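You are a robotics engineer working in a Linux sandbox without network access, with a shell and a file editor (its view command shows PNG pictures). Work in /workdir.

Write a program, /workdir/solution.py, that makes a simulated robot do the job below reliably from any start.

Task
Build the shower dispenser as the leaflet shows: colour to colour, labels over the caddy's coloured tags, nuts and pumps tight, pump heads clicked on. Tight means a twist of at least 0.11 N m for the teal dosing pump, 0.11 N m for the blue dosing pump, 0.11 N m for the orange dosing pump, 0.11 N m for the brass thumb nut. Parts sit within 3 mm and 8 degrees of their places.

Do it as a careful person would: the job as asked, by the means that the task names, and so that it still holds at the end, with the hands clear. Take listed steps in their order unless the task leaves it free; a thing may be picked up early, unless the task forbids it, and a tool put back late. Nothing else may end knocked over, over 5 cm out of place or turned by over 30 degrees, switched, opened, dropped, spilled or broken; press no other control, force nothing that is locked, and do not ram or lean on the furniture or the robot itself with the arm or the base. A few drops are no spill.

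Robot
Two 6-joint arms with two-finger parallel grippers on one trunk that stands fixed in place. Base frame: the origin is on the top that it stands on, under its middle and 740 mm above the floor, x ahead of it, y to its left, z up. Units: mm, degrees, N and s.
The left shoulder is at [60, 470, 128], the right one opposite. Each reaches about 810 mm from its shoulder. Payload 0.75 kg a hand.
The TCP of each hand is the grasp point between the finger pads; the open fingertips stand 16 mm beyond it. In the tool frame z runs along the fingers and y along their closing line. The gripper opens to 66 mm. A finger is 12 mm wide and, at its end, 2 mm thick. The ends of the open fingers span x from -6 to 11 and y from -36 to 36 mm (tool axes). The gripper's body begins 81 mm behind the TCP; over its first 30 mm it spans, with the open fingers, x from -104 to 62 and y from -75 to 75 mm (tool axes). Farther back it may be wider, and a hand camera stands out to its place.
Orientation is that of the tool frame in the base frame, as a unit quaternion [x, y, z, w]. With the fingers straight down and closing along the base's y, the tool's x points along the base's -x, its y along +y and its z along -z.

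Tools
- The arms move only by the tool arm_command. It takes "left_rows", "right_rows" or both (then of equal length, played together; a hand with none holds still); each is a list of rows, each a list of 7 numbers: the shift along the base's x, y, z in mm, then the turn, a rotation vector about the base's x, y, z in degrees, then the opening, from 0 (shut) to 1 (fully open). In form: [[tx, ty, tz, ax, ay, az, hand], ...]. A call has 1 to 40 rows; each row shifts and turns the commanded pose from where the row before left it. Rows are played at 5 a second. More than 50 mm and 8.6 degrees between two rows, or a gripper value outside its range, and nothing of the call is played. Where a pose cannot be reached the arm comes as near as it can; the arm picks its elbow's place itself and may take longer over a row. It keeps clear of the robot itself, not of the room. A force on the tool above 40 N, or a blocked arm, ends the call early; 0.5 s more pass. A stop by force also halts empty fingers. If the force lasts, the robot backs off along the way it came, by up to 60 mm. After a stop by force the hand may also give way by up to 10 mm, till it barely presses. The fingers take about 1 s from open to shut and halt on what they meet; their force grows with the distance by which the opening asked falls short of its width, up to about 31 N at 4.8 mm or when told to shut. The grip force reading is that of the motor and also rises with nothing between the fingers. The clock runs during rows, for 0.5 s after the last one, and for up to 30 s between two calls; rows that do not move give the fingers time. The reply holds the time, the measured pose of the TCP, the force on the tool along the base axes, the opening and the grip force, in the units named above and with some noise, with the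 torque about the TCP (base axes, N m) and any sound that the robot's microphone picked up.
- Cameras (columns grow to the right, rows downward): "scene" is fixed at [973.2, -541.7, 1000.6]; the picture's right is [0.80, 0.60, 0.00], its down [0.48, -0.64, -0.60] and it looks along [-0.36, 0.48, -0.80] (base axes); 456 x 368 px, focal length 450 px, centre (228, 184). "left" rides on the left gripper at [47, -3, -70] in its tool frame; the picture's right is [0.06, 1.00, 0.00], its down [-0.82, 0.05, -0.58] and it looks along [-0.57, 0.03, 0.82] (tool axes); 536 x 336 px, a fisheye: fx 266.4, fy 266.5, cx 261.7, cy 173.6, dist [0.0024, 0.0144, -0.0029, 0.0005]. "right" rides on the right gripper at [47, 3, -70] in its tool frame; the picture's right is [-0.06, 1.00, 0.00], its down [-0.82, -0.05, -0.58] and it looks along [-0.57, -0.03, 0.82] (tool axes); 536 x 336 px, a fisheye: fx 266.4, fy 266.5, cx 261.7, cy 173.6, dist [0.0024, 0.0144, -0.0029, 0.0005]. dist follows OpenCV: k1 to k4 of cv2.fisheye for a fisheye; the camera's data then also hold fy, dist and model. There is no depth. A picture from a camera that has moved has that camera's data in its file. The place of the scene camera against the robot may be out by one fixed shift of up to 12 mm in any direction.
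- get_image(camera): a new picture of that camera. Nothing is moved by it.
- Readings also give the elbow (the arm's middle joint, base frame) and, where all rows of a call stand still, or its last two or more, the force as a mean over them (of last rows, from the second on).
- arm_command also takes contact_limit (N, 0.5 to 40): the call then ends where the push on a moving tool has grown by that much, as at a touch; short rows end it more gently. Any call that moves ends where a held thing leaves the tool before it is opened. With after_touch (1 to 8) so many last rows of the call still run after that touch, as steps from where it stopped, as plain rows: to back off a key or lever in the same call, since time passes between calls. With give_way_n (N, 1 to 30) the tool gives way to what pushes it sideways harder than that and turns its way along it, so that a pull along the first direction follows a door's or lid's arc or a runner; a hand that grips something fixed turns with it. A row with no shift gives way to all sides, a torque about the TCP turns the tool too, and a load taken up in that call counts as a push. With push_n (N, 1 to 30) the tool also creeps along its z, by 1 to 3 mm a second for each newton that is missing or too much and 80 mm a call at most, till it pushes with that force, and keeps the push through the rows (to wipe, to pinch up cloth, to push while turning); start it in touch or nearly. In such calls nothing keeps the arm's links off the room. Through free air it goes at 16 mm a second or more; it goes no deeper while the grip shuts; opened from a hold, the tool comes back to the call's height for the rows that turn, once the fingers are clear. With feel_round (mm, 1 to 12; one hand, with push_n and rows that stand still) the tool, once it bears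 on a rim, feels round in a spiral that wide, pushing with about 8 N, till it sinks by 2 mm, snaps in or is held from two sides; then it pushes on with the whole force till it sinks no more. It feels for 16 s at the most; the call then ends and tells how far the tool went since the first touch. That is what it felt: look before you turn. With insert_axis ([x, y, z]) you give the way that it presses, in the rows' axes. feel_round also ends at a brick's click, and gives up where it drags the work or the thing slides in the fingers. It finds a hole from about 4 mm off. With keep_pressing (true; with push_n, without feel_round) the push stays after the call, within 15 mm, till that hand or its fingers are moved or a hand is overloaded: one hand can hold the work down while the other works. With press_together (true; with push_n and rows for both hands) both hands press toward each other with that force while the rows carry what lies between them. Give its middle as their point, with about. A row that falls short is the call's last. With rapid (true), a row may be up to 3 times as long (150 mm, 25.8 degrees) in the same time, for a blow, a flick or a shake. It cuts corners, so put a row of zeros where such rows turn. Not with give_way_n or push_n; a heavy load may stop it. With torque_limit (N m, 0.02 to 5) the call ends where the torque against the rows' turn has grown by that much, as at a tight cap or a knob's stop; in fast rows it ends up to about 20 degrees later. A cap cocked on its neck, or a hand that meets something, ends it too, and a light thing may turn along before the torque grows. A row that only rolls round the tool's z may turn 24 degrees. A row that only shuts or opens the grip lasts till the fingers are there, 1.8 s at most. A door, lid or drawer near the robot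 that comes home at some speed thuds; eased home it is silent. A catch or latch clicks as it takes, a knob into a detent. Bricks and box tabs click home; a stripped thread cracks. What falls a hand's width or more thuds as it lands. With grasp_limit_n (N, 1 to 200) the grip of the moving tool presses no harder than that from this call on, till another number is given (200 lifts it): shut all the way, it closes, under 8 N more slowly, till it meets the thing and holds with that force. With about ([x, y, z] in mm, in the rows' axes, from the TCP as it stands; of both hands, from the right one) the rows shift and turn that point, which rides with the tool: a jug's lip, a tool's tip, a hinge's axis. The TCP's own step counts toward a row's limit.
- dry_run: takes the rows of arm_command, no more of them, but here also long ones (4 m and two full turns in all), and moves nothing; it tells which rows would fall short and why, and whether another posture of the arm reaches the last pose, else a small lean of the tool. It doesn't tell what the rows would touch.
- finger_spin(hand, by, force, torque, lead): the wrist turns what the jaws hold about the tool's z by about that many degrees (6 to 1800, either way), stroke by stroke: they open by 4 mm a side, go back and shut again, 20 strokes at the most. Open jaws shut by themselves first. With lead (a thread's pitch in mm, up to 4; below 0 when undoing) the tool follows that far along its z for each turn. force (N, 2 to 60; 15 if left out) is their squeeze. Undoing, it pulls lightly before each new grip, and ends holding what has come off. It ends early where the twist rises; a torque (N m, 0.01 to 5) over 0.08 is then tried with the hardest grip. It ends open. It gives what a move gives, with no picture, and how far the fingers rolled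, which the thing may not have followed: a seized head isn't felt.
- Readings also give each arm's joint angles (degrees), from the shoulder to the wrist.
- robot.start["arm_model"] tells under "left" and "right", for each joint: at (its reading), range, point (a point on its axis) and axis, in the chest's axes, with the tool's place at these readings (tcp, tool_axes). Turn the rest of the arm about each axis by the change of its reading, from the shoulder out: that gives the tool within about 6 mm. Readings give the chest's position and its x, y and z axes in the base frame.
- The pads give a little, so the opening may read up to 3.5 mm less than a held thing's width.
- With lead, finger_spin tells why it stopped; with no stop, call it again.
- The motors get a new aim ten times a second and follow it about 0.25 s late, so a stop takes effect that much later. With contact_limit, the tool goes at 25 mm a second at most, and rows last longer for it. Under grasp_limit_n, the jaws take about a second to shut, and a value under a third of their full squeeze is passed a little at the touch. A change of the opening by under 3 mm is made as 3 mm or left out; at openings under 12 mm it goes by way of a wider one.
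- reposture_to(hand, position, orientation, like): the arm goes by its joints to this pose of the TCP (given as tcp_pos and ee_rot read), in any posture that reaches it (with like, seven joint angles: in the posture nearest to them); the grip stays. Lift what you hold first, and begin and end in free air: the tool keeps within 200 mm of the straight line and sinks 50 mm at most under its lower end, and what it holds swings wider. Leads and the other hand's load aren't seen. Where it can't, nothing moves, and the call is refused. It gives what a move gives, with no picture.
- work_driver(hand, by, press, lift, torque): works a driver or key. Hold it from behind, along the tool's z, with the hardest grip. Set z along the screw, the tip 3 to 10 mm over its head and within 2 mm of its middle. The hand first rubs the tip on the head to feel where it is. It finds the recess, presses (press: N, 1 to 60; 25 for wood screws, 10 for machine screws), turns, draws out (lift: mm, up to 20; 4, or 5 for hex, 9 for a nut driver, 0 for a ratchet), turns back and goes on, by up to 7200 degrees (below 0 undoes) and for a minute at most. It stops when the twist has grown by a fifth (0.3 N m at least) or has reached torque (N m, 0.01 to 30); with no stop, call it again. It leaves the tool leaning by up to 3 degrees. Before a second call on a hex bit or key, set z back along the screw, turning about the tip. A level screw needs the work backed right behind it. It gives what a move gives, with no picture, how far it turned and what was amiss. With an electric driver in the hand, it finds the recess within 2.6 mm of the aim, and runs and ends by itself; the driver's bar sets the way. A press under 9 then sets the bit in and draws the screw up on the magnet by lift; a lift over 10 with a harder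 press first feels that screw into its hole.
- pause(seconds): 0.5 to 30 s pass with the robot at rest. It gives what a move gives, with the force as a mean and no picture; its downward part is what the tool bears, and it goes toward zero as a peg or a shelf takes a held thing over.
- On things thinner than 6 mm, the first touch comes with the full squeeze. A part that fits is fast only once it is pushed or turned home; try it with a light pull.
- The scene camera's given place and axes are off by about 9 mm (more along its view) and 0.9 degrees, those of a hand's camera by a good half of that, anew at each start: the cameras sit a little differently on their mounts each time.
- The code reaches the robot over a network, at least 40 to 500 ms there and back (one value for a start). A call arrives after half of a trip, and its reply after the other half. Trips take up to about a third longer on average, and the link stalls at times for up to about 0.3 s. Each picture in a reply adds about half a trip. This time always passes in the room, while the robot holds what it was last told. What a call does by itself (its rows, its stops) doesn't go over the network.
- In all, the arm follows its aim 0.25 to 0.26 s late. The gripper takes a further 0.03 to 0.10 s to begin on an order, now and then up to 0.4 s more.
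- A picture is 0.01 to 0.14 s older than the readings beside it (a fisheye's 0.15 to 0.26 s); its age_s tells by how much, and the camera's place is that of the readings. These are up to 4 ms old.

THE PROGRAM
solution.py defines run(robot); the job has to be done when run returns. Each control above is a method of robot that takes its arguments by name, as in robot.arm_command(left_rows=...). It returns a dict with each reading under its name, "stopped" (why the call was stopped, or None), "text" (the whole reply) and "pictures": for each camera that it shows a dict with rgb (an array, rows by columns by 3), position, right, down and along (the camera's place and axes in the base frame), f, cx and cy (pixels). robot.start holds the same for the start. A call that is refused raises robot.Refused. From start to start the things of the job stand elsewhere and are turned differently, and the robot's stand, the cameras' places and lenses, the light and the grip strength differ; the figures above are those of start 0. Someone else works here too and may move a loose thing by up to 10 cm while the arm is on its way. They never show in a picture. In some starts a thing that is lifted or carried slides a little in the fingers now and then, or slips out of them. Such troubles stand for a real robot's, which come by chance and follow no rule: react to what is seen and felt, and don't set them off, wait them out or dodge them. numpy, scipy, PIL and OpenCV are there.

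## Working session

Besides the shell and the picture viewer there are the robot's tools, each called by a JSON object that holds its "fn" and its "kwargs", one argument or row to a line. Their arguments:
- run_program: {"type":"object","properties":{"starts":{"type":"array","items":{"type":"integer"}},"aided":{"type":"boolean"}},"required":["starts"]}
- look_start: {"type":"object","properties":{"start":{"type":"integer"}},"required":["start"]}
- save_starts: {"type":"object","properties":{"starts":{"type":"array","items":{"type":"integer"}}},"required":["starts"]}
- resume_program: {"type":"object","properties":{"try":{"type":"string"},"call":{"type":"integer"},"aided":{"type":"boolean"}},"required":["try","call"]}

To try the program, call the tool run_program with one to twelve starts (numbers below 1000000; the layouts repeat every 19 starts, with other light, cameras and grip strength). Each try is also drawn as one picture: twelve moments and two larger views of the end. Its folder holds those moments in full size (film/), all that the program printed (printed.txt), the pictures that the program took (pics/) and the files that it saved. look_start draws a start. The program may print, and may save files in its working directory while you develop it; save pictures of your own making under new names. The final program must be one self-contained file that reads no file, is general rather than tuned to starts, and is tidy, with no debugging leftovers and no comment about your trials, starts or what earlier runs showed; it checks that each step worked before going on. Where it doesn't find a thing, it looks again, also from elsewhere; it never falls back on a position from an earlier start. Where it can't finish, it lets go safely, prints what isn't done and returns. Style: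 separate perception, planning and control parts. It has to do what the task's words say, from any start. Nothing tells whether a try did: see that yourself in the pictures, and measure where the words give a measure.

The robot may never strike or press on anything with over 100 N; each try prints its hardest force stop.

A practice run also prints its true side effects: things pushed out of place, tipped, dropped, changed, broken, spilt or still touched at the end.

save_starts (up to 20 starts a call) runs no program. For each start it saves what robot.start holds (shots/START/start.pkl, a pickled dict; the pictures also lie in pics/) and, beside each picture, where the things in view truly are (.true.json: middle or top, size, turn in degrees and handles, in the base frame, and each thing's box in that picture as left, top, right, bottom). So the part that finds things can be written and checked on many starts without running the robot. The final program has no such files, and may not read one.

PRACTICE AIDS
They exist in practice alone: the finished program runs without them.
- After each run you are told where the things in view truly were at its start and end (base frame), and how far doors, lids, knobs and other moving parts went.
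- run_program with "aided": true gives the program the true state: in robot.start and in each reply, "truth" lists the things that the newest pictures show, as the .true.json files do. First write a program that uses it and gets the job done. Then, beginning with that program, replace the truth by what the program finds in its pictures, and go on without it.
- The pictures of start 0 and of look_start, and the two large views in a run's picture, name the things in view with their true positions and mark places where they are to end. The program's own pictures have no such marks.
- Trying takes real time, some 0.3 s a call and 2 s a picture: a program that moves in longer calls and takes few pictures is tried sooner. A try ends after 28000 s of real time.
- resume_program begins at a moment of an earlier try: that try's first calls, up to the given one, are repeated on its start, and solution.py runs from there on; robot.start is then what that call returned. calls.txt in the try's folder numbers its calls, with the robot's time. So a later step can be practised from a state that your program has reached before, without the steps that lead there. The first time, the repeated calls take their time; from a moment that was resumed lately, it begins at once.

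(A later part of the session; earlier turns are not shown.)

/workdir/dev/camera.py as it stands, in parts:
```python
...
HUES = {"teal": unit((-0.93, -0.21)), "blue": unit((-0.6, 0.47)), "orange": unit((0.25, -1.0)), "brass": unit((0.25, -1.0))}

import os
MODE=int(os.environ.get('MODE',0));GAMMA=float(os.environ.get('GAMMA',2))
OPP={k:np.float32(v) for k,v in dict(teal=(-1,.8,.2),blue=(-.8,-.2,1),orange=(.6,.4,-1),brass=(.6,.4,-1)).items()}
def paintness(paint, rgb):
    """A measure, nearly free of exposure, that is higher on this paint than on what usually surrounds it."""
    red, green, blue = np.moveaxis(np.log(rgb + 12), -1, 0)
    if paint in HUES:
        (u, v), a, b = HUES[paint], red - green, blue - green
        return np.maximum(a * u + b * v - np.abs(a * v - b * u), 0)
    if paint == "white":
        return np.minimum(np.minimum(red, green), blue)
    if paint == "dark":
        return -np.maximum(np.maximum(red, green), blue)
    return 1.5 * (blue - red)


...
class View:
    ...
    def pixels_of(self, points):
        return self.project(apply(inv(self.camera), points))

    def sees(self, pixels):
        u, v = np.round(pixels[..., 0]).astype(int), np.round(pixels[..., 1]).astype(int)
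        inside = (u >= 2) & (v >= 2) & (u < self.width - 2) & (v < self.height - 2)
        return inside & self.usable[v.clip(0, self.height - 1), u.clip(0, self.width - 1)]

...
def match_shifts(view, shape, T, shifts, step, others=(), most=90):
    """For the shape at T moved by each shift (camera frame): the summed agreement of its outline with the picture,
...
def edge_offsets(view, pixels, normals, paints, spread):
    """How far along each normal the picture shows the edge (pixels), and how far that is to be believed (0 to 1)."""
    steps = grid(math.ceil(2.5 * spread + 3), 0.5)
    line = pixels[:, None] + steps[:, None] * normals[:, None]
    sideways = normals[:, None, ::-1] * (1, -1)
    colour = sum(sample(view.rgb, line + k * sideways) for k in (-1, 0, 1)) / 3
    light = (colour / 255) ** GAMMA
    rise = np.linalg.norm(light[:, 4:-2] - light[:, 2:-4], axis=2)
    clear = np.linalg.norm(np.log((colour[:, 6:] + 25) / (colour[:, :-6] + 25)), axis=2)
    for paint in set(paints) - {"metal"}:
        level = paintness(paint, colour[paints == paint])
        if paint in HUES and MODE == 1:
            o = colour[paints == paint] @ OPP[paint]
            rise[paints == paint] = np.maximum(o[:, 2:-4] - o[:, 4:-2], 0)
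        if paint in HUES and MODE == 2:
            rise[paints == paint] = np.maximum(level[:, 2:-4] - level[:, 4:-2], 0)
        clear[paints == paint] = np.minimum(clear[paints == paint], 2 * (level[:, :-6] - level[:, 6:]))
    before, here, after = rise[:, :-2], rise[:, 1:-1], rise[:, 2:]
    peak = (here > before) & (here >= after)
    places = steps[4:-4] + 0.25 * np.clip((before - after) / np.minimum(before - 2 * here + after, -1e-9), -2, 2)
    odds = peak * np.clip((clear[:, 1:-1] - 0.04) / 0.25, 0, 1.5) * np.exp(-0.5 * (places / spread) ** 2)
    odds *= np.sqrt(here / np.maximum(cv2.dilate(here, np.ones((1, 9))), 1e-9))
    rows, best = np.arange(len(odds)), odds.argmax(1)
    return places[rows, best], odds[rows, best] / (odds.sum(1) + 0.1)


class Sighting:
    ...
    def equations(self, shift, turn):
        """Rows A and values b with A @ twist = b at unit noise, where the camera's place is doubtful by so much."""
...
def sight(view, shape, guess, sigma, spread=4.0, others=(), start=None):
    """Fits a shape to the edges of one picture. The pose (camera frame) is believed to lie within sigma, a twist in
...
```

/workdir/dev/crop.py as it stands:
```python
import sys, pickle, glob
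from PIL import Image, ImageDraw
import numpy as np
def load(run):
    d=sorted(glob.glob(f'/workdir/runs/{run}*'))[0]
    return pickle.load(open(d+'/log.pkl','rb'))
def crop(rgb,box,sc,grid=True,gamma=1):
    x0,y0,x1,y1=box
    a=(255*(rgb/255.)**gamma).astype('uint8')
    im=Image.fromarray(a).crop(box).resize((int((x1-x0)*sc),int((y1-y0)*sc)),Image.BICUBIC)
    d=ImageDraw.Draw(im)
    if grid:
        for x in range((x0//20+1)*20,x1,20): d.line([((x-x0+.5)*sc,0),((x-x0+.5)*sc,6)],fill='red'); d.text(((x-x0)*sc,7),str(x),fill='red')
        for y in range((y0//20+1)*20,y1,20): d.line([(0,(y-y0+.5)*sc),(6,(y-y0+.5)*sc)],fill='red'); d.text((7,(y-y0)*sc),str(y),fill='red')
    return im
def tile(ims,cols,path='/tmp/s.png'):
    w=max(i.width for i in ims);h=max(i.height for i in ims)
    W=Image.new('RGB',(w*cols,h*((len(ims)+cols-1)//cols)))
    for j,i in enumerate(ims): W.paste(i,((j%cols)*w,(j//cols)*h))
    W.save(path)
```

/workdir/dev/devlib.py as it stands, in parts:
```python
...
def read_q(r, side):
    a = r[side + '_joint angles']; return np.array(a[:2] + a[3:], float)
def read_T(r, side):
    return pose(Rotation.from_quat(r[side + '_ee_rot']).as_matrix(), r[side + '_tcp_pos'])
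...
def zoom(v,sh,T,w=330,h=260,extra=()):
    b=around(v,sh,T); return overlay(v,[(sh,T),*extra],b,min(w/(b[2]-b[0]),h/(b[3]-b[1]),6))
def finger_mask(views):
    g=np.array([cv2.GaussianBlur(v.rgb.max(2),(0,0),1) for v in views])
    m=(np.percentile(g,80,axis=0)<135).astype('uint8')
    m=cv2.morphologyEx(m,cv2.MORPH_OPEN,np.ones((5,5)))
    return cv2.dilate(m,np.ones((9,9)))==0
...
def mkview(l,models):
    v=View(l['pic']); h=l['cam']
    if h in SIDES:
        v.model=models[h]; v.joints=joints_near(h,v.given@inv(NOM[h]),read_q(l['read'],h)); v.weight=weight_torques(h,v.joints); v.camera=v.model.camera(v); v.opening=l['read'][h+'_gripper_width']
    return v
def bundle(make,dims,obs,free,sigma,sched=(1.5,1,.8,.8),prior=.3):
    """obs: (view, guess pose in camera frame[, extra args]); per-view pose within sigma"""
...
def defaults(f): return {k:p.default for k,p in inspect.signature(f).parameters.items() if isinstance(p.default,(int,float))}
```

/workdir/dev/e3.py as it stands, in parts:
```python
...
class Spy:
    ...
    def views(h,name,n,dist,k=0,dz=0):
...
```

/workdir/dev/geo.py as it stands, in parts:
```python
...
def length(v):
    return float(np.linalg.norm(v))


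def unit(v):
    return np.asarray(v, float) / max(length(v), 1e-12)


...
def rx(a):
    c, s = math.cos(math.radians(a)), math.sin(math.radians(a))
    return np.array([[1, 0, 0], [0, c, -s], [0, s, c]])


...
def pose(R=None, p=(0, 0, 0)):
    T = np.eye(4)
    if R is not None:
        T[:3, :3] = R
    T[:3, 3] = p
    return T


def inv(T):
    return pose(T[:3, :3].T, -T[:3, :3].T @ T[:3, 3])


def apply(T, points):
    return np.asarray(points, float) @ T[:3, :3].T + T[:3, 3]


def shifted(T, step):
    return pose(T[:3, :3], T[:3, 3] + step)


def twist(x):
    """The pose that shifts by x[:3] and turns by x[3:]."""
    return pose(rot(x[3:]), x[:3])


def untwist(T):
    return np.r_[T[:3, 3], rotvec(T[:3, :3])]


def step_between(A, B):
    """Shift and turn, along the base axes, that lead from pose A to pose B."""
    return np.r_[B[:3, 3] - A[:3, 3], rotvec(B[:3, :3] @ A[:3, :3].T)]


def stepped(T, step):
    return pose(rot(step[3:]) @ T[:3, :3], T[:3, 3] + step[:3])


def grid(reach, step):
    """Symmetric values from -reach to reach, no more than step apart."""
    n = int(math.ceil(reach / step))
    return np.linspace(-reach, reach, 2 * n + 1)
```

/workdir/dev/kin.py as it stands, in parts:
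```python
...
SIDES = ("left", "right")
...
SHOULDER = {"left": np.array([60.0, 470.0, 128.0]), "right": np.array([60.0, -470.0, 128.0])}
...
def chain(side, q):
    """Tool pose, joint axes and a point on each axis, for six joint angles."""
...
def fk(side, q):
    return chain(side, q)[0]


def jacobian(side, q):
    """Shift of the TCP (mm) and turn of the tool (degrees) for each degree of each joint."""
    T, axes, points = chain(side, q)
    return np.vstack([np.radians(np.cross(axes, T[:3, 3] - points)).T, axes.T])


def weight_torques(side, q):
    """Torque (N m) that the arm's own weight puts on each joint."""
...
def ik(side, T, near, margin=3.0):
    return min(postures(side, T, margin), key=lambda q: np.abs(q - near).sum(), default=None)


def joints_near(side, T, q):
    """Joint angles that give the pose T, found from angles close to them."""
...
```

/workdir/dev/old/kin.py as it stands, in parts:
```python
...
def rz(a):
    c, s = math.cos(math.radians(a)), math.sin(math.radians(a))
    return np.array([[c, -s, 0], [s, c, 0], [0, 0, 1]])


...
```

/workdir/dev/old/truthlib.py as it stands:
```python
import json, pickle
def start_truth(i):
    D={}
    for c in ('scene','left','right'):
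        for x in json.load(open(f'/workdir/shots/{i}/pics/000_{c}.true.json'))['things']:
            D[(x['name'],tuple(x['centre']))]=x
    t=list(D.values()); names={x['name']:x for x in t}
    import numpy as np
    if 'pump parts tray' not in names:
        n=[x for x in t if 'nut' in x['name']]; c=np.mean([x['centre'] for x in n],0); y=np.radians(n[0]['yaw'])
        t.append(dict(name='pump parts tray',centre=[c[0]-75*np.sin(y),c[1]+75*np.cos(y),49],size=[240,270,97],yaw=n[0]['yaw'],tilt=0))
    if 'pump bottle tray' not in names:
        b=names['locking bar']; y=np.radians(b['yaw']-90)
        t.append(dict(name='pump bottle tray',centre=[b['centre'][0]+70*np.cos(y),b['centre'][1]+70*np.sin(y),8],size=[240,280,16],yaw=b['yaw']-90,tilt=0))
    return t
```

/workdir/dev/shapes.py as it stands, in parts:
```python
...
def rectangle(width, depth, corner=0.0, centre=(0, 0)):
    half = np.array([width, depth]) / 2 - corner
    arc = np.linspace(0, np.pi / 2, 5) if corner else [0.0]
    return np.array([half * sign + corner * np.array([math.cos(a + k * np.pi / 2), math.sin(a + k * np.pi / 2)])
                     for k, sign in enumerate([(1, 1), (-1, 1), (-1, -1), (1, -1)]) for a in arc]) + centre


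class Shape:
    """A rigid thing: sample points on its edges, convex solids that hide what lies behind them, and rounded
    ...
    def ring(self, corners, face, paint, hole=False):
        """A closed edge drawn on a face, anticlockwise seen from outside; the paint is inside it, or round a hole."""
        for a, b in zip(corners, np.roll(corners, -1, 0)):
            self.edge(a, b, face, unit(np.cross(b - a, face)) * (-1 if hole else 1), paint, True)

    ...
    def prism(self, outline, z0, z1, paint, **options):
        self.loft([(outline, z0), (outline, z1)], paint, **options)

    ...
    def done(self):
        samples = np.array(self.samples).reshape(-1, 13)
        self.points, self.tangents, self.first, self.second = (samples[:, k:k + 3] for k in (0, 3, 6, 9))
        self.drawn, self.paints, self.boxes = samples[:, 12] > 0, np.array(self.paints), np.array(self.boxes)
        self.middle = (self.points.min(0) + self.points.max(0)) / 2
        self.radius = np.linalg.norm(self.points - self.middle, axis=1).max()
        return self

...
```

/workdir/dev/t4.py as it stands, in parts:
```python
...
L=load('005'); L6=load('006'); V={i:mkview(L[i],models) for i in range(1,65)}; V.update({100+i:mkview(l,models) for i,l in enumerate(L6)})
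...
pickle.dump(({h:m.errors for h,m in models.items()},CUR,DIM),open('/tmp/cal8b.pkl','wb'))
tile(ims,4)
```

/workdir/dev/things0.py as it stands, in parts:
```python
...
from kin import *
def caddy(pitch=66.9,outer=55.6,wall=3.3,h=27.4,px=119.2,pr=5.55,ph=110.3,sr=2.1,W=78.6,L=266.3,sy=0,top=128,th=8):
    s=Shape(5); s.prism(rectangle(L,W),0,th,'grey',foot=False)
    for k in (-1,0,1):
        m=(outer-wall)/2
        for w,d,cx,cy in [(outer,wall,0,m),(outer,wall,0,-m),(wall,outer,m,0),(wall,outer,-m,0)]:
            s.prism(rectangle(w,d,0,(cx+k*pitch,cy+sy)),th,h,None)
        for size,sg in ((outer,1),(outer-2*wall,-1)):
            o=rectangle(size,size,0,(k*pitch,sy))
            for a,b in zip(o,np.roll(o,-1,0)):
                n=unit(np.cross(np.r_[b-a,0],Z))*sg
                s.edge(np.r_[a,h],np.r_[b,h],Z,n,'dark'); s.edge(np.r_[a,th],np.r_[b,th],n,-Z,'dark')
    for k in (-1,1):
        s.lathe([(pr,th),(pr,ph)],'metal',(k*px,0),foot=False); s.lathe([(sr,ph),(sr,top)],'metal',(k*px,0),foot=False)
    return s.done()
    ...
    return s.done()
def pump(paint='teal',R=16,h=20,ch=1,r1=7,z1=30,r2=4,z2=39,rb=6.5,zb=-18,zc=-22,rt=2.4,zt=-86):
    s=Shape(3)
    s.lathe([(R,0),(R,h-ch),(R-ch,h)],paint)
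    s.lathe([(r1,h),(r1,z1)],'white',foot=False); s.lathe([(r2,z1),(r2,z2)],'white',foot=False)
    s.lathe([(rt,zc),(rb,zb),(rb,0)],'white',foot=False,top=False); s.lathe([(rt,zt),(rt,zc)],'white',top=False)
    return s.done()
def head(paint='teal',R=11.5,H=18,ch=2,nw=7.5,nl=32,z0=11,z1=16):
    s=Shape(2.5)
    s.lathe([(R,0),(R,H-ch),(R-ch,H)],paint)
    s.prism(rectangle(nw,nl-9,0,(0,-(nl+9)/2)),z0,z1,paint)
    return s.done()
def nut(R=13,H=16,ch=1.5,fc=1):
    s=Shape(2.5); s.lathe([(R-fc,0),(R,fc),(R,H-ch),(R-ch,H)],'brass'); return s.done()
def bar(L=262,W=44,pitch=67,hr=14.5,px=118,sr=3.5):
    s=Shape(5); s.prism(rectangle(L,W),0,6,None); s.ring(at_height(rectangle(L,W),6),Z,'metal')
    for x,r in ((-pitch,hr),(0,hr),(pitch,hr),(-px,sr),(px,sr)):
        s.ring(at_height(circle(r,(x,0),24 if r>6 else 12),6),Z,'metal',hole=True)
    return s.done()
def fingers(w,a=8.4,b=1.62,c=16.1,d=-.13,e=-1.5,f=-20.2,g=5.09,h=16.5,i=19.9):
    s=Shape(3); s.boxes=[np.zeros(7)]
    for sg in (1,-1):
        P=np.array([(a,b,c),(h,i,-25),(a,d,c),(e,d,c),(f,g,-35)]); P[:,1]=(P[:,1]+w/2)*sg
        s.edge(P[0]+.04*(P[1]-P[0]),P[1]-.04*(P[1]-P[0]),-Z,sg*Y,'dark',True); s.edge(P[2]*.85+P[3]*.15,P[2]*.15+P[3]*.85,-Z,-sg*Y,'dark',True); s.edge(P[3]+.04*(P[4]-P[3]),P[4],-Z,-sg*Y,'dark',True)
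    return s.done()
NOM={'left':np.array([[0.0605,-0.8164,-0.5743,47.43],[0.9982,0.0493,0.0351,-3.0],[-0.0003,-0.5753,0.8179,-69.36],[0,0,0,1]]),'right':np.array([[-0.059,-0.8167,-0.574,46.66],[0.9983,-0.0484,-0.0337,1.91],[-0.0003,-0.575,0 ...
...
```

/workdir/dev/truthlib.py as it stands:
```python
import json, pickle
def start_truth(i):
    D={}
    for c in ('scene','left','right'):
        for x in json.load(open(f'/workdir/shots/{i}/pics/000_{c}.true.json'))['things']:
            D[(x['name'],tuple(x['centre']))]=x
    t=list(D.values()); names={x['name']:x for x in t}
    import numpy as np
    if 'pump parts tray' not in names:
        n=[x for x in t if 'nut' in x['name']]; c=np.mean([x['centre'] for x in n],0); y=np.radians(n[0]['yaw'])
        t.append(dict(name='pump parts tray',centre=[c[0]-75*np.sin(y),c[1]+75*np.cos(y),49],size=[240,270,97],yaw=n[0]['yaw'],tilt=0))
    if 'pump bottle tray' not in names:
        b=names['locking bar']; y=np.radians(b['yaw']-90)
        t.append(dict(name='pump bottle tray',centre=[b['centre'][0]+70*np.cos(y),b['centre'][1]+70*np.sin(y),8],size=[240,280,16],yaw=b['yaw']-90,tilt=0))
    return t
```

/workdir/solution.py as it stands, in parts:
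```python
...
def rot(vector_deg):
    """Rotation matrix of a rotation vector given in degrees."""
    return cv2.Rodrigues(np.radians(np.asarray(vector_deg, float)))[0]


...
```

```bash
cd /workdir/dev; python3 - <<'E'
s=open('camera.py').read()
a=s.index("import os"); b=s.index("def paintness")
s=s[:a]+'OPPONENTS = {"teal": (-1, 0.8, 0.2), "blue": (-0.8, -0.2, 1), "orange": (0.6, 0.4, -1)}\n\n\n'+s[b:]
s=s.replace("\n\n\nOPPONENTS","\nOPPONENTS")
a=s.index("    light = (colour"); b=s.index("    before, here, after")
s=s[:a]+'''    light = (colour / 255) ** 1.4
    rise = np.linalg.norm(light[:, 4:-2] - light[:, 2:-4], axis=2)
    clear = np.linalg.norm(np.log((colour[:, 6:] + 25) / (colour[:, :-6] + 25)), axis=2)
    for paint in set(paints) - {"metal"}:
        part = paints == paint
        level = paintness(paint, colour[part])
        clear[part] = np.minimum(clear[part], 2 * (level[:, :-6] - level[:, 6:]))
        if paint in HUES:
            level = colour[part] @ OPPONENTS[paint] if paint in OPPONENTS else level
            rise[part] = np.maximum(level[:, 2:-4] - level[:, 4:-2], 0)
'''+s[b:]
open('camera.py','w').write(s)
s=open('things0.py').read()
s=s.replace("pitch=66.9,outer=55.6,wall=3.3,h=27.4,px=119.2,pr=5.55,ph=110.3,sr=2.1,W=78.6,L=266.3","pitch=66.7,outer=55.2,wall=3.0,h=27.3,px=118.9,pr=5.55,ph=110.1,sr=2.1,W=78.6,L=265.8").replace("L=262,W=44,pitch=67,hr=14.5,px=118,sr=3.5","L=264.5,W=44,pitch=66.5,hr=13.8,px=118.9,sr=4").replace("ch=2,nw=7.5,nl=32,z0=11,z1=16","ch=1.7,nw=7.3,nl=31.7,z0=11.2,z1=15.7").replace("def nut(R=13,H=16,ch=1.5,fc=1)","def nut(R=12.8,H=16,ch=1.5,fc=1.3)")
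open('things0.py','w').write(s)
s=open('t4.py').read()
s=s.replace("tile(ims,4)","""tile(ims,4)
idx={id(v):i for i,v in V.items()}
def lg(i): return L[i] if i<100 else L6[i-100]
pickle.dump([(key,g[0],[dict(i=idx[id(s.view)],h=s.view.model.side,q=s.view.joints,w=s.view.weight,T=s.T,eq=s.equations(.25,.08),F=np.r_[lg(idx[id(s.view)])['read'][s.view.model.side+'_force'],lg(idx[id(s.view)])['read'][s.view.model.side+'_wrist_torque']],qp=read_q(lg(idx[id(s.view)]-1 if idx[id(s.view)]!=100 else 100)['read'],s.view.model.side)) for s in g[2]]) for key,g in zip(keys,groups)],open('/tmp/sights.pkl','wb'))""")
open('t4.py','w').write(s)
E
python3 t4.py | tail -7; cat > t5.py <<'E'
from devlib import *
G=pickle.load(open('/tmp/sights.pkl','rb'))
TERMS={'off':(6,[1.5,1.5,2,3,3,5]),'mount':(6,[4,4,7,.4,.4,.4]),'flex':(6,[.01,.3,1,1,1,1]),'signG':(6,[1]*6),'dir':(6,[.5]*6),'fric':(6,[.3,.3,.3,1,1,1]),'base':(6,[3,3,3,.5,.5,.5]),'links':(3,[3]*3),'gain':(6,[.02]*6),'scale':(1,[.005]),'tool':(6,[3,3,3,1,1,1]),'sin':(12,[.5]*12)}
import kin
def run(h,terms):
    S=[(gi,s) for gi,g in enumerate(G) for s in g[2] if s['h']==h]; gs=sorted({gi for gi,_ in S})
    sig=np.concatenate([TERMS[t][1] for t in terms]+[[.35,.35,.25,.03,.03,.35]]*len(gs)); ends=np.cumsum([TERMS[t][0] for t in terms]+[6]*len(gs))
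    for gi,s in S: s['tau']=jacobian(h,s['q']).T@np.r_[s['F'][:3]*np.degrees(1)/1000,s['F'][3:]]
    def res(x):
        P=np.split(x,ends[:-1]); p={t:np.zeros(TERMS[t][0]) for t in TERMS}; p.update(zip(terms,P)); out=[]; memo={}
        M=NOM[h]@twist(p['mount']); B=pose(None,SHOULDER[h])@twist(p['base'])@pose(None,-SHOULDER[h]); Ws=[G[g][1]@twist(e) for g,e in zip(gs,P[len(terms):])]
        for gi,s in S:
            if s['i'] not in memo:
                q=s['q']; q=q+p['off']+p['flex']*s['w']+p['signG']*np.tanh(s['w']/.03)+p['dir']*np.tanh((q-s['qp'])/2)+p['fric']*s['tau']+p['gain']*q+p['sin'][:6]*np.sin(np.radians(q))+p['sin'][6:]*np.cos(np.radians(q))
                T,ax,pt=chain(h,q); T=shifted(T,p['links'][0]*unit(pt[2]-pt[1])+p['links'][1]*unit(pt[3]-pt[2])+p['links'][2]*T[:3,2])
                memo[s['i']]=inv(B@T@M)
            T=memo[s['i']]@Ws[gs.index(gi)]; T[:3,3]*=1+p['scale']
            out.append(s['eq'][0]@untwist(inv(s['T'])@T)-s['eq'][1])
        return np.array(out)
    x=np.zeros(len(sig))
    for tol in (1000,50,10,4,4):
        r=res(x); w=1/np.sqrt(1+(r**2).sum(1,keepdims=True)/tol**2); J=np.array([((res(x+1e-4*e)-r)*w).ravel()/1e-4 for e in np.eye(len(x))]).T
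        x-=np.linalg.solve(J.T@J+np.diag(1/sig**2),J.T@(r*w).ravel()+x/sig**2)
    r=res(x); P=np.split(x,ends[:-1])
    print(h,terms[2:],'cost',round((16*np.log1p((r**2).sum(1)/16)).sum()),'prior',round(((x/sig)**2).sum()),len(S),*(P[2:len(terms)] if len(terms)>2 else P[:2]))
import sys
h=sys.argv[1]
run(h,['off','mount'])
for t in list(TERMS)[2:]:
    if t!='tool': run(h,['off','mount',t])
E
(python3 t5.py left > /tmp/o0) & python3 t5.py right > /tmp/o1; wait; cat /tmp/o0 /tmp/o1
```

```text
pitch=66.56±0.03 outer=55.11±0.07 wall=3.05±0.06 h=27.26±0.08 px=118.55±0.06 pr=5.54±0.03 ph=110.04±0.11 sr=1.98±0.03 W=78.46±0.08 L=265.27±0.14 | rms 0.47 swell -0.11
W=47.90±0.04 c=8.67±0.07 sh=96.00±0.06 top=100.05±0.05 ch=2.73±0.07 nr=11.96±0.02 bore=8.52±0.02 fc=1.96±0.07 | rms 0.37 swell -0.11
L=264.38±0.19 W=43.98±0.06 pitch=66.35±0.05 hr=13.73±0.03 px=118.79±0.08 sr=4.03±0.04 | rms 0.38 swell -0.01
R=12.68±0.03 H=15.98±0.24 ch=1.53±0.23 fc=1.36±0.15 | rms 0.3 swell -0.02
R=11.46±0.02 H=17.64±0.15 ch=1.63±0.16 nw=7.26±0.04 nl=31.60±0.03 z0=11.23±0.06 z1=15.56±0.06 | rms 0.28 swell 0.01
[-0.22  0.12 -2.09  0.35  0.6   5.41  0.   -0.02 -0.1  -0.65  0.01  0.14 -0.07 -2.75  6.67  0.09  0.23  0.12]
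[-1.11  1.44 -0.42  1.85  2.28  3.95  0.   -0.14 -0.74 -1.18  0.03  0.8  -1.33 -3.04  5.93  0.17  0.23  0.21]
left [] cost 424 prior 26 71 [-0.2   0.24 -0.31  0.37  0.52  5.66] [-0.27 -2.78  7.16  0.12  0.24  0.13]
left ['flex'] cost 407 prior 24 71 [ 0.   -0.01  0.2  -0.2   0.22  0.48]
left ['signG'] cost 411 prior 22 71 [ 0.    0.08 -0.06 -0.03  0.06  0.05]
left ['dir'] cost 418 prior 24 71 [ 0.   -0.   -0.    0.   -0.04 -0.01]
left ['fric'] cost 419 prior 25 71 [-0.01 -0.02  0.   -0.   -0.02  0.06]
left ['base'] cost 412 prior 15 71 [ 1.33 -0.14 -0.94 -0.05  0.01  0.02]
left ['links'] cost 398 prior 26 71 [1.12 0.67 1.71]
left ['gain'] cost 401 prior 19 71 [-0.  0.  0.  0. -0. -0.]
left ['scale'] cost 413 prior 28 71 [0.]
left ['sin'] cost 398 prior 20 71 [-0.08 -0.02  0.17  0.16  0.04 -0.01  0.02 -0.02 -0.11  0.21  0.05  0.04]
right [] cost 787 prior 256 80 [-1.11  0.44 -0.74  1.97  2.09  4.23] [-1.2  -3.82  7.01  0.13  0.26  0.23]
right ['flex'] cost 696 prior 173 80 [ 0.   -0.09 -0.13 -0.54  0.2   1.83]
right ['signG'] cost 781 prior 251 80 [ 0.    0.13 -0.15 -0.    0.05 -0.01]
right ['dir'] cost 747 prior 238 80 [ 0.   -0.03  0.03 -0.   -0.01 -0.06]
right ['fric'] cost 728 prior 231 80 [-0.04  0.   -0.03 -0.25  0.02  0.72]
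right ['base'] cost 527 prior 33 80 [ 6.53 -1.07 -0.55 -0.04  0.27 -0.08]
right ['links'] cost 515 prior 142 80 [2.03 3.28 2.12]
right ['gain'] cost 650 prior 105 80 [-0.01 -0.    0.01  0.01  0.   -0.  ]
right ['scale'] cost 762 prior 236 80 [0.01]
right ['sin'] cost 626 prior 102 80 [-0.29 -0.23 -0.05  0.48 -0.3  -0.05  0.32 -0.08 -0.4   0.17 -0.24  0.1 ]
```

```bash
cd /workdir/dev; python3 - <<'E'
s=open('t5.py').read()
s=s[:s.index("run(h,['off','mount'])")]+"""
for ex in (['base','links'],['base','links','flex'],['base','links','gain'],['base','links','fric'],['base','links','scale'],['base','links','sin'],['base','links','flex','signG','dir']): run(h,['off','mount']+ex)
"""
open('t5.py','w').write(s)
E
(python3 t5.py left > /tmp/o0) & python3 t5.py right > /tmp/o1; wait; cat /tmp/o0 /tmp/o1
```

```text
left ['base', 'links'] cost 401 prior 19 71 [ 0.51  0.24 -1.02 -0.07 -0.06  0.02] [1.06 0.33 1.63]
left ['base', 'links', 'flex'] cost 398 prior 19 71 [ 0.35 -0.08 -0.96 -0.07 -0.04  0.02] [0.62 0.71 1.6 ] [ 0.    0.02  0.17 -0.04  0.06  0.47]
left ['base', 'links', 'gain'] cost 394 prior 19 71 [-0.89  0.95 -0.76 -0.02 -0.02  0.01] [1.51 0.88 1.61] [-0. -0. -0.  0. -0. -0.]
left ['base', 'links', 'fric'] cost 398 prior 19 71 [ 0.58  0.26 -1.04 -0.06 -0.06  0.02] [1.1  0.3  1.63] [-0.01 -0.02  0.01  0.04 -0.01  0.22]
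left ['base', 'links', 'scale'] cost 389 prior 16 71 [ 1.55 -0.39 -1.11 -0.01 -0.09  0.02] [ 0.34 -0.31  1.63] [0.01]
left ['base', 'links', 'sin'] cost 391 prior 19 71 [-0.5   0.71 -1.03  0.02 -0.    0.02] [1.22 0.69 1.53] [-0.14 -0.06  0.15  0.1   0.15 -0.01  0.06  0.02  0.05  0.17  0.12  0.04]
left ['base', 'links', 'flex', 'signG', 'dir'] cost 388 prior 19 71 [ 0.15 -0.33 -1.08 -0.03  0.01  0.02] [0.45 1.18 1.61] [ 0.    0.03  0.21  0.08 -0.15  0.22] [ 0.   -0.09 -0.15 -0.04  0.05  0.06] [ 0.   -0.02 -0.06  0.   -0.03 -0.03]
right ['base', 'links'] cost 500 prior 45 80 [ 5.18 -1.48 -0.87 -0.01  0.18 -0.08] [0.92 0.99 1.81]
right ['base', 'links', 'flex'] cost 495 prior 46 80 [ 4.96 -1.29 -0.81  0.    0.18 -0.08] [0.99 0.87 1.8 ] [ 0.   -0.01 -0.07 -0.06  0.2  -0.06]
right ['base', 'links', 'gain'] cost 492 prior 42 80 [ 5.82 -1.22 -1.03 -0.07  0.24 -0.08] [0.45 0.14 1.68] [ 0.  0.  0.  0.  0. -0.]
right ['base', 'links', 'fric'] cost 483 prior 45 80 [ 5.28 -1.41 -0.73 -0.02  0.18 -0.08] [0.79 0.8  1.77] [-0.03  0.02 -0.01 -0.05  0.02  0.51]
right ['base', 'links', 'scale'] cost 484 prior 21 80 [ 7.22 -0.2  -1.35 -0.02  0.14 -0.08] [-0.92 -0.4   1.66] [0.01]
right ['base', 'links', 'sin'] cost 480 prior 44 80 [ 5.32 -1.49 -0.8  -0.05  0.23 -0.11] [0.65 0.49 1.73] [ 0.06 -0.02 -0.01  0.17 -0.4  -0.03  0.29 -0.19 -0.13  0.19 -0.16 -0.01]
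right ['base', 'links', 'flex', 'signG', 'dir'] cost 475 prior 42 80 [ 5.31 -1.16 -1.25  0.03  0.16 -0.08] [1.04 0.6  1.77] [ 0.   -0.   -0.07 -0.16 -0.01 -0.05] [ 0.   -0.04  0.02  0.01  0.04  0.01] [ 0.02  0.    0.02 -0.03  0.03 -0.03]
```

```bash
cd /workdir/dev; cat > calib.py <<'E'
from camera import *
from kin import *
# ======================================================================================
# Perception: where hands, cameras and things truly are
# ======================================================================================


class ArmModel:
    """Turns joint readings into true poses. Its errors are the joints' offsets, their flex under weight, a twist of
    the shoulder, the lengths of the two long links, and a twist of the camera on its mount."""

    SIGMA = np.r_[1.5, 1.5, 2, 3, 3, 5,  1e-3, 0.03, 0.15, 0.3, 0.3, 0.4,  4, 4, 2, 0.2, 0.2, 1e-3,  1, 1,
                  4, 4, 7, 0.4, 0.4, 0.4]

    def __init__(self, side, mount):
        self.side, self.given_mount = side, mount
        self.errors = np.zeros(len(self.SIGMA))

    def tool(self, q, errors=None, weight=None):
        e = self.errors if errors is None else errors
        weight = weight_torques(self.side, q) if weight is None else weight
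        T, _, points = chain(self.side, q + e[:6] + e[6:12] * weight)
        T = shifted(T, e[18] * unit(points[2] - points[1]) + e[19] * unit(points[3] - points[2]) - points[0])
        return shifted(twist(e[12:18]) @ T, points[0])

    def mount(self, errors=None):
        return self.given_mount @ twist((self.errors if errors is None else errors)[20:])

    def camera(self, view, errors=None):
        return self.tool(view.joints, errors, view.weight) @ self.mount(errors)

    def joints_for(self, T, near, margin=3.0):
        """Joint readings at which the tool truly has the pose T, or None."""
        q = ik(self.side, T, near, margin)
        for _ in range(2):
            if q is not None:
                q = ik(self.side, T @ inv(self.tool(q)) @ fk(self.side, q), q, 0.0)
        return q


class SceneModel:
    """The fixed camera; its errors are a twist of its given place."""

    SIGMA = np.array([10, 10, 15, 0.8, 0.8, 0.8])

    def __init__(self):
        self.errors = np.zeros(6)

    def camera(self, view, errors=None):
        return view.given @ twist(self.errors if errors is None else errors)


def small_twists(poses):
    turns = poses[:, [2, 0, 1], [1, 2, 0]] - poses[:, [1, 2, 0], [2, 0, 1]]
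    return np.c_[poses[:, :3, 3], np.degrees(turns / 2)]


def calibrate(models, groups):
    """Sets the models' errors so that all sightings agree, and returns the things' poses. A group is (guess, sigma,
    sightings) of one thing that stood still; without a guess, the sightings are of the fingers."""
    sizes = [len(m.errors) for m in models] + [6] * len(groups)
    spans = [slice(end - size, end) for size, end in zip(sizes, np.cumsum(sizes))]
    sigma = np.concatenate([m.SIGMA for m in models] + [s for _, s, _ in groups])
    x = np.concatenate([m.errors for m in models] + [np.zeros(6 * len(groups))])
    links = [(s, guess, spans[models.index(s.view.model)], span, s.equations(0.25, 0.08))
             for (guess, _, seen), span in zip(groups, spans[len(models):]) for s in seen]
    for tolerance in (1000, 100, 30, 10, 5, 4, 4):
        H, g, eyes = np.diag(1 / sigma ** 2), x / sigma ** 2, {}
        for s, guess, own, thing, (A, b) in links:
            model, key = s.view.model, (id(s.view), guess is None)
            if key not in eyes:
                nudged = x[own] + 0.01 * np.eye(len(x[own]) + 1, len(x[own]), -1)
                eyes[key] = np.array([inv(model.mount(e) if guess is None else model.camera(s.view, e)) for e in nudged])
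            seen = eyes[key] if guess is None else eyes[key] @ guess @ twist(x[thing])
            r = A @ untwist(inv(s.T) @ seen[0]) - b
            J = np.zeros((6, len(x)))
            J[:, own] = A @ small_twists(inv(seen[0]) @ seen[1:]).T / 0.01
            J[:, thing] = 0 if guess is None else A
            s.misfit = length(r)
            weight = 1 / (1 + r @ r / tolerance ** 2)
            H, g = H + weight * J.T @ J, g + weight * J.T @ r
        x -= np.linalg.solve(H, g)
    for model, span in zip(models, spans):
        model.errors = x[span]
    return [None if guess is None else guess @ twist(x[span]) for (guess, _, _), span in zip(groups, spans[len(models):])]


def fuse(guess, sigma, sightings):
    """The pose of a thing, believed to lie within sigma of the guess, from sightings by cameras of known place."""
    T, prior = guess, np.diag(1 / np.square(sigma))
    equations = [s.equations(*s.view.doubt) for s in sightings]
    for tolerance in (100, 10, 4, 4):
        H, g = prior.copy(), prior @ untwist(inv(guess) @ T)
        for s, (A, b) in zip(sightings, equations):
            r = A @ untwist(inv(s.view.camera @ s.T) @ T) - b
            s.misfit = length(r)
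            weight = 1 / (1 + r @ r / tolerance ** 2)
            H, g = H + weight * A.T @ A, g + weight * A.T @ r
        T = T @ twist(-np.linalg.solve(H, g))
    return T


def seen_from(view, things):
    back = inv(view.camera)
    return [(shape, back @ T) for shape, T in things]


def in_sight(view, shape, T, slack=0.0):
    """Whether some of the shape, or a place within slack of it, may be in the picture."""
    corners = np.array(list(itertools.product((-1, 0, 1), repeat=3))) * (0.6 * shape.radius + slack)
    return bool(view.sees(view.pixels_of(apply(T, shape.middle) + corners)).any())


def search(views, shape, poses, shifts, step, others=()):
    """Scores of a shape at each pose (rows) moved by each shift (columns), over all views."""
    total, count = np.zeros((2, len(poses), len(shifts)))
    for view in views:
        back, blockers = inv(view.camera), seen_from(view, others)
        for k, T in enumerate(poses):
            t, c = match_shifts(view, shape, back @ T, shifts @ back[:3, :3].T, step, blockers)
            total[k] += t
            count[k] += c
    return total / (count + 0.3)


def level_shifts(reach, step):
    return np.array([(a, b, 0) for a in grid(reach, step) for b in grid(reach, step)])


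def turned(T, yaw):
    return pose(rz(yaw) @ T[:3, :3], T[:3, 3])
E
cat > t6.py <<'E'
from devlib import *
_,CUR,DIM=pickle.load(open('/tmp/cal8b.pkl','rb')); models={h:ArmModel(h,NOM[h]) for h in SIDES}
L=load('005'); L6=load('006'); V={i:mkview(L[i],models) for i in range(1,65)}; V.update({100+i:mkview(l,models) for i,l in enumerate(L6)})
M={'left':finger_mask([V[i] for i in range(1,23)]),'right':finger_mask([V[i] for i in range(33,65)])}
for i in V: V[i].usable=M[V[i].model.side]
G=pickle.load(open('/tmp/sights.pkl','rb'))
class S0:
    def __init__(s,d): s.view=V[d['i']]; s.T=d['T']; s.eq=d['eq']
    def equations(s,*a): return s.eq
t0=time.time(); groups=[(g[1],np.array([.35,.35,.25,.03,.03,.35]),[S0(d) for d in g[2]]) for g in G]
P=calibrate(list(models.values()),groups); print(time.time()-t0)
for v in V.values(): v.camera=v.model.camera(v)
for m in models.values(): print(m.errors)
from truthlib import start_truth
TR=start_truth(8)
def tr(n,k=0): return [t for t in TR if t['name']==n][k]
LEFT=list(range(15,23))+list(range(100,109)); RIGHT=list(range(47,65))+[109,110]; CAD=list(range(1,15))+list(range(33,47))
pickle.dump({h:m.errors for h,m in models.items()},open('/tmp/cal8c.pkl','wb'))
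if __name__=='__main__':
  for (key,_,_),W,g in zip(G,P,groups):
    make={'caddy':caddy,'bar':bar}.get(key[0])
    if make: d=defaults(make); bundle(make,d,[(s.view,inv(s.view.camera)@W) for s in g[2]],[f for f in d if f not in ('top','sy','th')],[.4,.4,.4,.2,.2,.2],(2.5,1.5,1,.8))
  dims=defaults(pump); Ws={}
  for rnd in range(3):
    obs=[]
    for c in ('blue','orange'):
        sh=pump(c,**dims); t=tr(c+' dosing pump'); vs=[V[i] for i in LEFT]
        if rnd==0:
            t0=time.time(); poses=[pose(rz(a)@rx(90),t['centre'])@pose(None,(0,0,23)) for a in range(0,360,10)]; sf=level_shifts(15,5); sc=search(vs,sh,poses,sf,5); k,j=np.unravel_index(sc.argmax(),sc.shape); Ws[c]=shifted(poses[k],sf[j]); print(c,sc.max(),time.time()-t0)
        S=[sight(v,sh,inv(v.camera)@Ws[c],[4,4,4,4,4,1] if rnd==0 else [1,1,1,1,1,1],6 if rnd==0 else 3) for v in vs]; S=[s for s in S if s and s.count>40 and s.quality>.4]
        Ws[c]=fuse(Ws[c],[4,4,4,5,5,.1],S); print(len(S),np.array([s.quality for s in S]),Ws[c][:3,2:].T,t['centre'],apply(inv(Ws[c]),t['centre']))
        obs+=[(s.view,inv(s.view.camera)@Ws[c],c) for s in S]
    dims,Ts=bundle(pump,dims,obs,list(dims),[.4,.4,.4,.3,.3,.2],(5,4,2.5,1.5,1,.8))
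  o=sorted(range(len(obs)),key=lambda j:length(Ts[j][:3,3]))
  tile([zoom(obs[j][0],pump(*obs[j][2:],**dims),Ts[j],430,300) for j in o[:6]],3)
E
time python3 t6.py
```

```text
0.805945873260498
[-0.12 -0.16 -0.41  0.35  0.54  5.66  0.    0.02  0.09 -0.06  0.03  0.12  1.81  0.48 -1.71 -0.08  0.    0.   -0.05 -0.07 -0.18 -2.6   6.55  0.08  0.23  0.12]
[-0.74 -0.17  0.15  1.92  2.21  4.03  0.   -0.   -0.08 -0.03  0.18 -0.04  5.88 -1.84 -1.02  0.01  0.18 -0.    0.64  0.5  -1.23 -4.03  6.46  0.1   0.19  0.18]
pitch=66.61±0.03 outer=55.16±0.07 wall=3.06±0.06 h=27.19±0.08 px=118.68±0.06 pr=5.53±0.03 ph=110.06±0.11 sr=1.99±0.03 W=78.48±0.08 L=265.43±0.14 | rms 0.46 swell -0.11
L=264.16±0.19 W=43.96±0.06 pitch=66.40±0.05 hr=13.74±0.03 px=118.86±0.08 sr=4.03±0.04 | rms 0.37 swell 0.01
blue 0.5167911832251051 0.7029538154602051
14 [0.96 0.86 0.94 0.93 0.93 0.94 0.83 0.75 0.85 0.69 0.69 0.83 0.84 0.76] [[ -0.9    0.42   0.04]
 [631.96 405.92  19.4 ]] [653.0, 395.0, 19.0] [  0.93   0.58 -23.68]
orange 0.42027622983477936 0.6440045833587646
13 [0.56 0.95 0.89 0.85 0.89 0.9  0.96 0.7  0.75 0.77 0.75 0.71 0.66] [[ -0.71   0.71   0.03]
 [521.77 465.79  14.66]] [538.0, 449.0, 15.0] [  0.39   1.04 -23.33]
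R=16.23±0.03 h=18.71±0.06 ch=1.43±0.07 r1=5.94±0.03 z1=29.81±0.05 r2=3.40±0.03 z2=38.50±0.05 rb=6.44±0.03 zb=-16.60±0.08 zc=-20.90±0.11 rt=2.16±0.02 zt=-86.26±0.09 | rms 0.33 swell -0.02
13 [0.96 0.93 0.99 0.99 0.98 0.97 0.98 0.91 0.86 0.81 0.95 0.98 0.92] [[ -0.9    0.43   0.04]
 [631.7  406.09  18.81]] [653.0, 395.0, 19.0] [  0.92   1.13 -23.97]
13 [0.71 0.97 0.98 0.93 0.96 1.   0.98 0.98 0.94 0.97 0.94 0.95 0.97] [[ -0.71   0.71   0.03]
 [521.38 466.02  15.13]] [538.0, 449.0, 15.0] [  0.27   0.57 -23.78]
R=16.23±0.03 h=18.64±0.06 ch=1.44±0.08 r1=5.91±0.03 z1=29.73±0.06 r2=3.36±0.03 z2=38.43±0.06 rb=6.43±0.03 zb=-16.61±0.08 zc=-20.91±0.11 rt=2.14±0.02 zt=-86.23±0.09 | rms 0.33 swell -0.0
13 [0.97 0.92 0.99 0.99 0.99 0.97 0.98 0.91 0.86 0.81 0.95 0.98 0.92] [[ -0.9    0.43   0.04]
 [631.63 406.09  18.83]] [653.0, 395.0, 19.0] [  0.89   1.1  -24.04]
13 [0.71 0.97 0.98 0.94 0.96 1.   0.98 0.98 0.94 0.98 0.94 0.95 0.96] [[ -0.71   0.71   0.03]
 [521.35 466.02  15.22]] [538.0, 449.0, 15.0] [  0.25   0.48 -23.8 ]
R=16.22±0.03 h=18.62±0.06 ch=1.44±0.08 r1=5.91±0.03 z1=29.71±0.06 r2=3.36±0.03 z2=38.41±0.06 rb=6.42±0.03 zb=-16.61±0.08 zc=-20.91±0.11 rt=2.14±0.02 zt=-86.21±0.09 | rms 0.33 swell -0.0
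real	0m14.669s
user	0m14.467s
sys	0m0.364s
```

View /tmp/s.png

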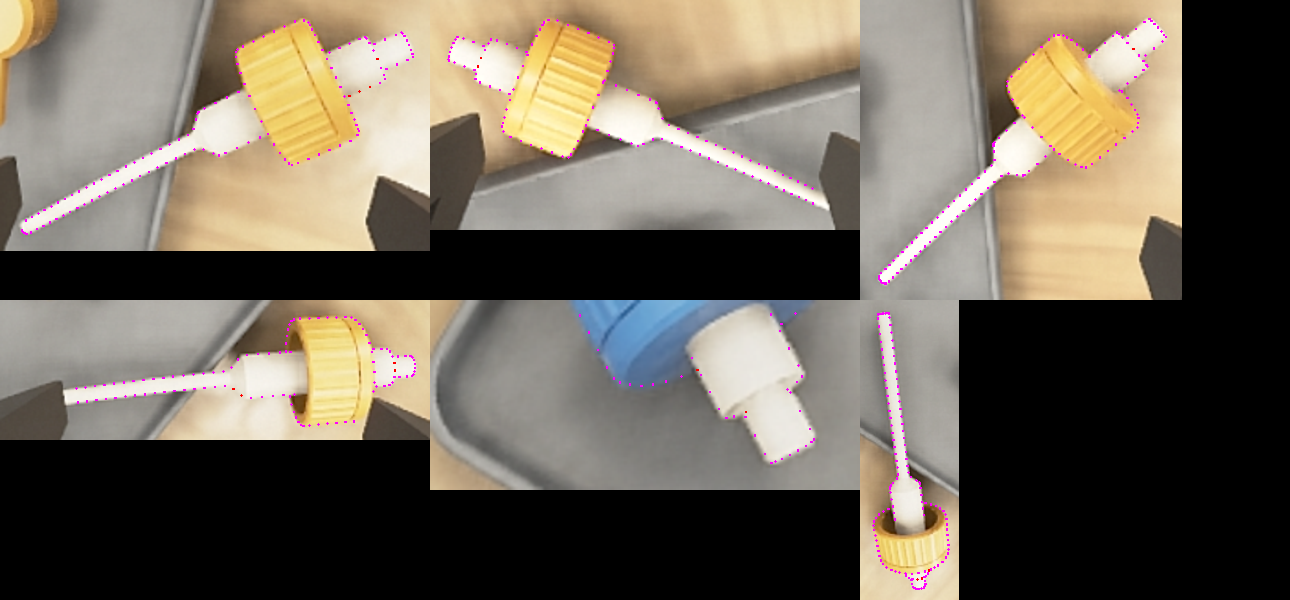

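```bash
cd /workdir/dev; sed -i "s/R=16,h=20,ch=1,r1=7,z1=30,r2=4,z2=39,rb=6.5,zb=-18,zc=-22,rt=2.4,zt=-86/R=16.2,h=18.6,ch=1.4,r1=5.9,z1=29.7,r2=3.4,z2=38.4,rb=6.4,zb=-16.6,zc=-20.9,rt=2.15,zt=-86.2/" things0.py; cat > t7.py <<'E'
from devlib import *
sets=[]
for run in ('005','004'):
  L=load(run)
  for h in SIDES:
    rows=[];prev=None
    for l in L:
        r=l['read']; q=joints_near(h,read_T(r,h),read_q(r,h))
        if prev is not None and np.abs(q-prev).max()>1 and l['tag']!='push': rows.append((q,l['cmd'][h],np.r_[r[h+'_force'],r[h+'_wrist_torque']]))
        prev=q
    sets.append((run,h,rows))
C=pickle.load(open('/workdir/runs/006_start8/calls.pkl','rb')); st=pickle.load(open('/workdir/shots/8/start.pkl','rb')); h='left'; T=read_T(st,h); rows=[]
for tag,name,kw,r in C:
    for row in kw.get(h+'_rows',[]): T=stepped(T,np.array(row[:6]))
    if h+'_rows' in kw: rows.append((joints_near(h,read_T(r,h),read_q(r,h)),T,np.r_[r[h+'_force'],r[h+'_wrist_torque']]))
sets.append(('006',h,rows))
def tau(h,q,W): return jacobian(h,q).T@np.r_[W[:3]*np.degrees(1)/1000,W[3:]]
for run,h,rows in sets:
    D=[(q,C,weight_torques(h,q),tau(h,q,W)) for q,C,W in rows]
    def res(x): return np.array([step_between(fk(h,q-x[6:12]*(t+x[12:18]*g)),pose(C[:3,:3]@rot(x[3:6]),C[:3,3]+x[:3]))*[1,1,1,3,3,3] for q,C,g,t in D])
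    x0=np.r_[np.zeros(6),[.2,.2,.3,1,1,2],np.ones(6)]
    x=least_squares(lambda x:np.r_[res(x).ravel(),(x-x0)*np.r_[[.05]*12,[1]*6]],x0,loss='soft_l1').x
    print(run,h,len(D),x[:6],x[6:12].round(3).tolist(),x[12:],res(x).std(0),'|tau|',np.percentile(np.abs([d[3] for d in D]),75,axis=0))
E
python3 t7.py
```

```text
005 left 24 [ 2.05 -1.2   5.34  0.61 -0.85 -0.06] [0.181, 0.257, -0.342, 0.686, 0.382, 5.194] [ 1.    0.36 -0.68  0.94  1.01 -0.38] [3.01 2.25 2.4  0.96 0.86 1.32] |tau| [0.72 0.63 2.04 0.17 1.62 0.07]
005 right 32 [ 0.57 -0.97 10.23 -1.37 -0.78 -0.05] [0.186, 0.035, 0.029, 0.393, -0.013, 5.469] [1.   3.51 6.78 1.96 0.94 0.09] [1.8  2.47 4.26 0.77 1.11 1.08] |tau| [0.97 0.75 2.16 0.26 1.99 0.08]
004 left 20 [ 2.05 -0.98  6.14  0.36 -1.18 -0.07] [0.175, 0.178, 0.076, 0.454, 0.073, 2.707] [1.   0.08 3.45 0.72 1.33 0.96] [1.88 1.9  3.96 1.04 1.33 0.79] |tau| [0.28 0.89 2.48 0.11 1.74 0.09]
004 right 10 [ 0.73 -0.25  8.88  0.18 -1.13  0.11] [0.669, 0.076, 0.059, -0.24, 0.042, 2.913] [1.   1.99 2.23 1.01 0.99 0.89] [1.37 2.32 5.32 0.82 1.33 0.65] |tau| [0.28 1.13 2.53 0.15 1.8  0.08]
006 left 97 [ 1.14 -0.91  4.    0.68 -0.84 -0.08] [0.179, 0.224, -0.372, 1.595, 0.491, 1.026] [ 1.    0.37 -0.76  0.71 -0.08  0.93] [2.28 2.37 2.84 1.2  1.26 0.99] |tau| [0.28 0.96 2.44 0.11 1.8  0.08]
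```

```bash
cd /workdir/dev; cat >> things0.py <<'E'
def leaflet(w=420,y0=-96,y1=57,H=265,z0=0):
    s=Shape(12); c=np.array([(-w/2,y0,z0),(w/2,y0,z0),(w/2,y1,H),(-w/2,y1,H)]); s.ring(c,unit(np.cross(c[1]-c[0],c[2]-c[1])),'white'); s.boxes=[np.zeros(7)]
    return s.done()
def ptray(W=240,D=270,h=12,c=12,rw=212,rd=40,ry=88,rz_=97,rt=4,rx_=0):
    s=Shape(10); s.prism(rectangle(W,D,c),0,h,'grey',corner=c); s.prism(rectangle(rw,rd,0,(rx_,ry)),rz_-rt,rz_,'grey')
    return s.done()
def btray(W=240,D=280,h=12,c=12):
    s=Shape(10); s.prism(rectangle(W,D,c),0,h,'grey',corner=c)
    return s.done()
E
cat > t8.py <<'E'
from t6 import *
ims=[]
for make,name,ids,show in ((ptray,'pump parts tray',LEFT+CAD,(17,21)),(btray,'pump bottle tray',RIGHT+CAD,(48,)),(leaflet,'dispenser leaflet',CAD+LEFT,())):
    t=tr(name); W=pose(rz(t['yaw']),[*t['centre'][:2],0]); d=defaults(make); sh=make(); ok=[]
    for i in ids:
        s=sight(V[i],sh,inv(V[i].camera)@W,[1,1,1,.3,.3,.3],4)
        if s and s.count>25 and s.quality>.2: ok.append(i)
    d,Ts=bundle(make,d,[(V[i],inv(V[i].camera)@W) for i in ok],[k for k in d if k not in('z0','rt')],[.7,.7,.7,.3,.3,.3],(8,6,4,2.5,1.5,1)); sh=make(**d); print(ok)
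    for i in show or ok[:1]: ims.append(zoom(V[i],sh,inv(V[i].camera)@W,440,330))
for s in (57,351):
    st=pickle.load(open(f'/workdir/shots/{s}/start.pkl','rb')); ims.append(crop(st['pictures']['scene']['rgb'],(180,40,456,247) if s==57 else (20,30,420,330),1.59 if s==57 else 1.1,False))
tile(ims,3)
E
python3 t8.py | tail -6
```

```text
W=237.08±0.20 D=266.01±0.21 h=13.10±0.17 c=9.50±0.19 rw=199.71±0.26 rd=44.24±0.12 ry=94.41±0.11 rz_=98.62±0.13 rx_=0.32±0.12 | rms 0.63 swell -0.06
[15, 16, 17, 18, 19, 20, 21, 22, 100, 101, 102, 103, 104, 107, 108, 1, 2, 4, 6, 7, 11, 33, 34, 35, 36, 37, 38, 39, 40, 41, 42, 43, 44, 45, 46]
W=237.19±0.24 D=277.76±0.23 h=12.41±0.18 c=11.43±0.20 | rms 0.51 swell -0.03
[47, 48, 49, 50, 51, 52, 53, 54, 55, 56, 57, 58, 59, 60, 61, 62, 63, 64, 109, 110, 2, 3, 5, 6, 8, 9, 10, 11, 12, 13, 14, 34, 35, 41]
w=426.97±0.46 y0=-92.89±0.23 y1=57.00±0.64 H=266.29±0.37 | rms 0.22 swell -0.02
[2, 3, 5, 6, 8, 12, 35, 36, 37, 38, 40, 43, 45, 46, 20, 21]
```

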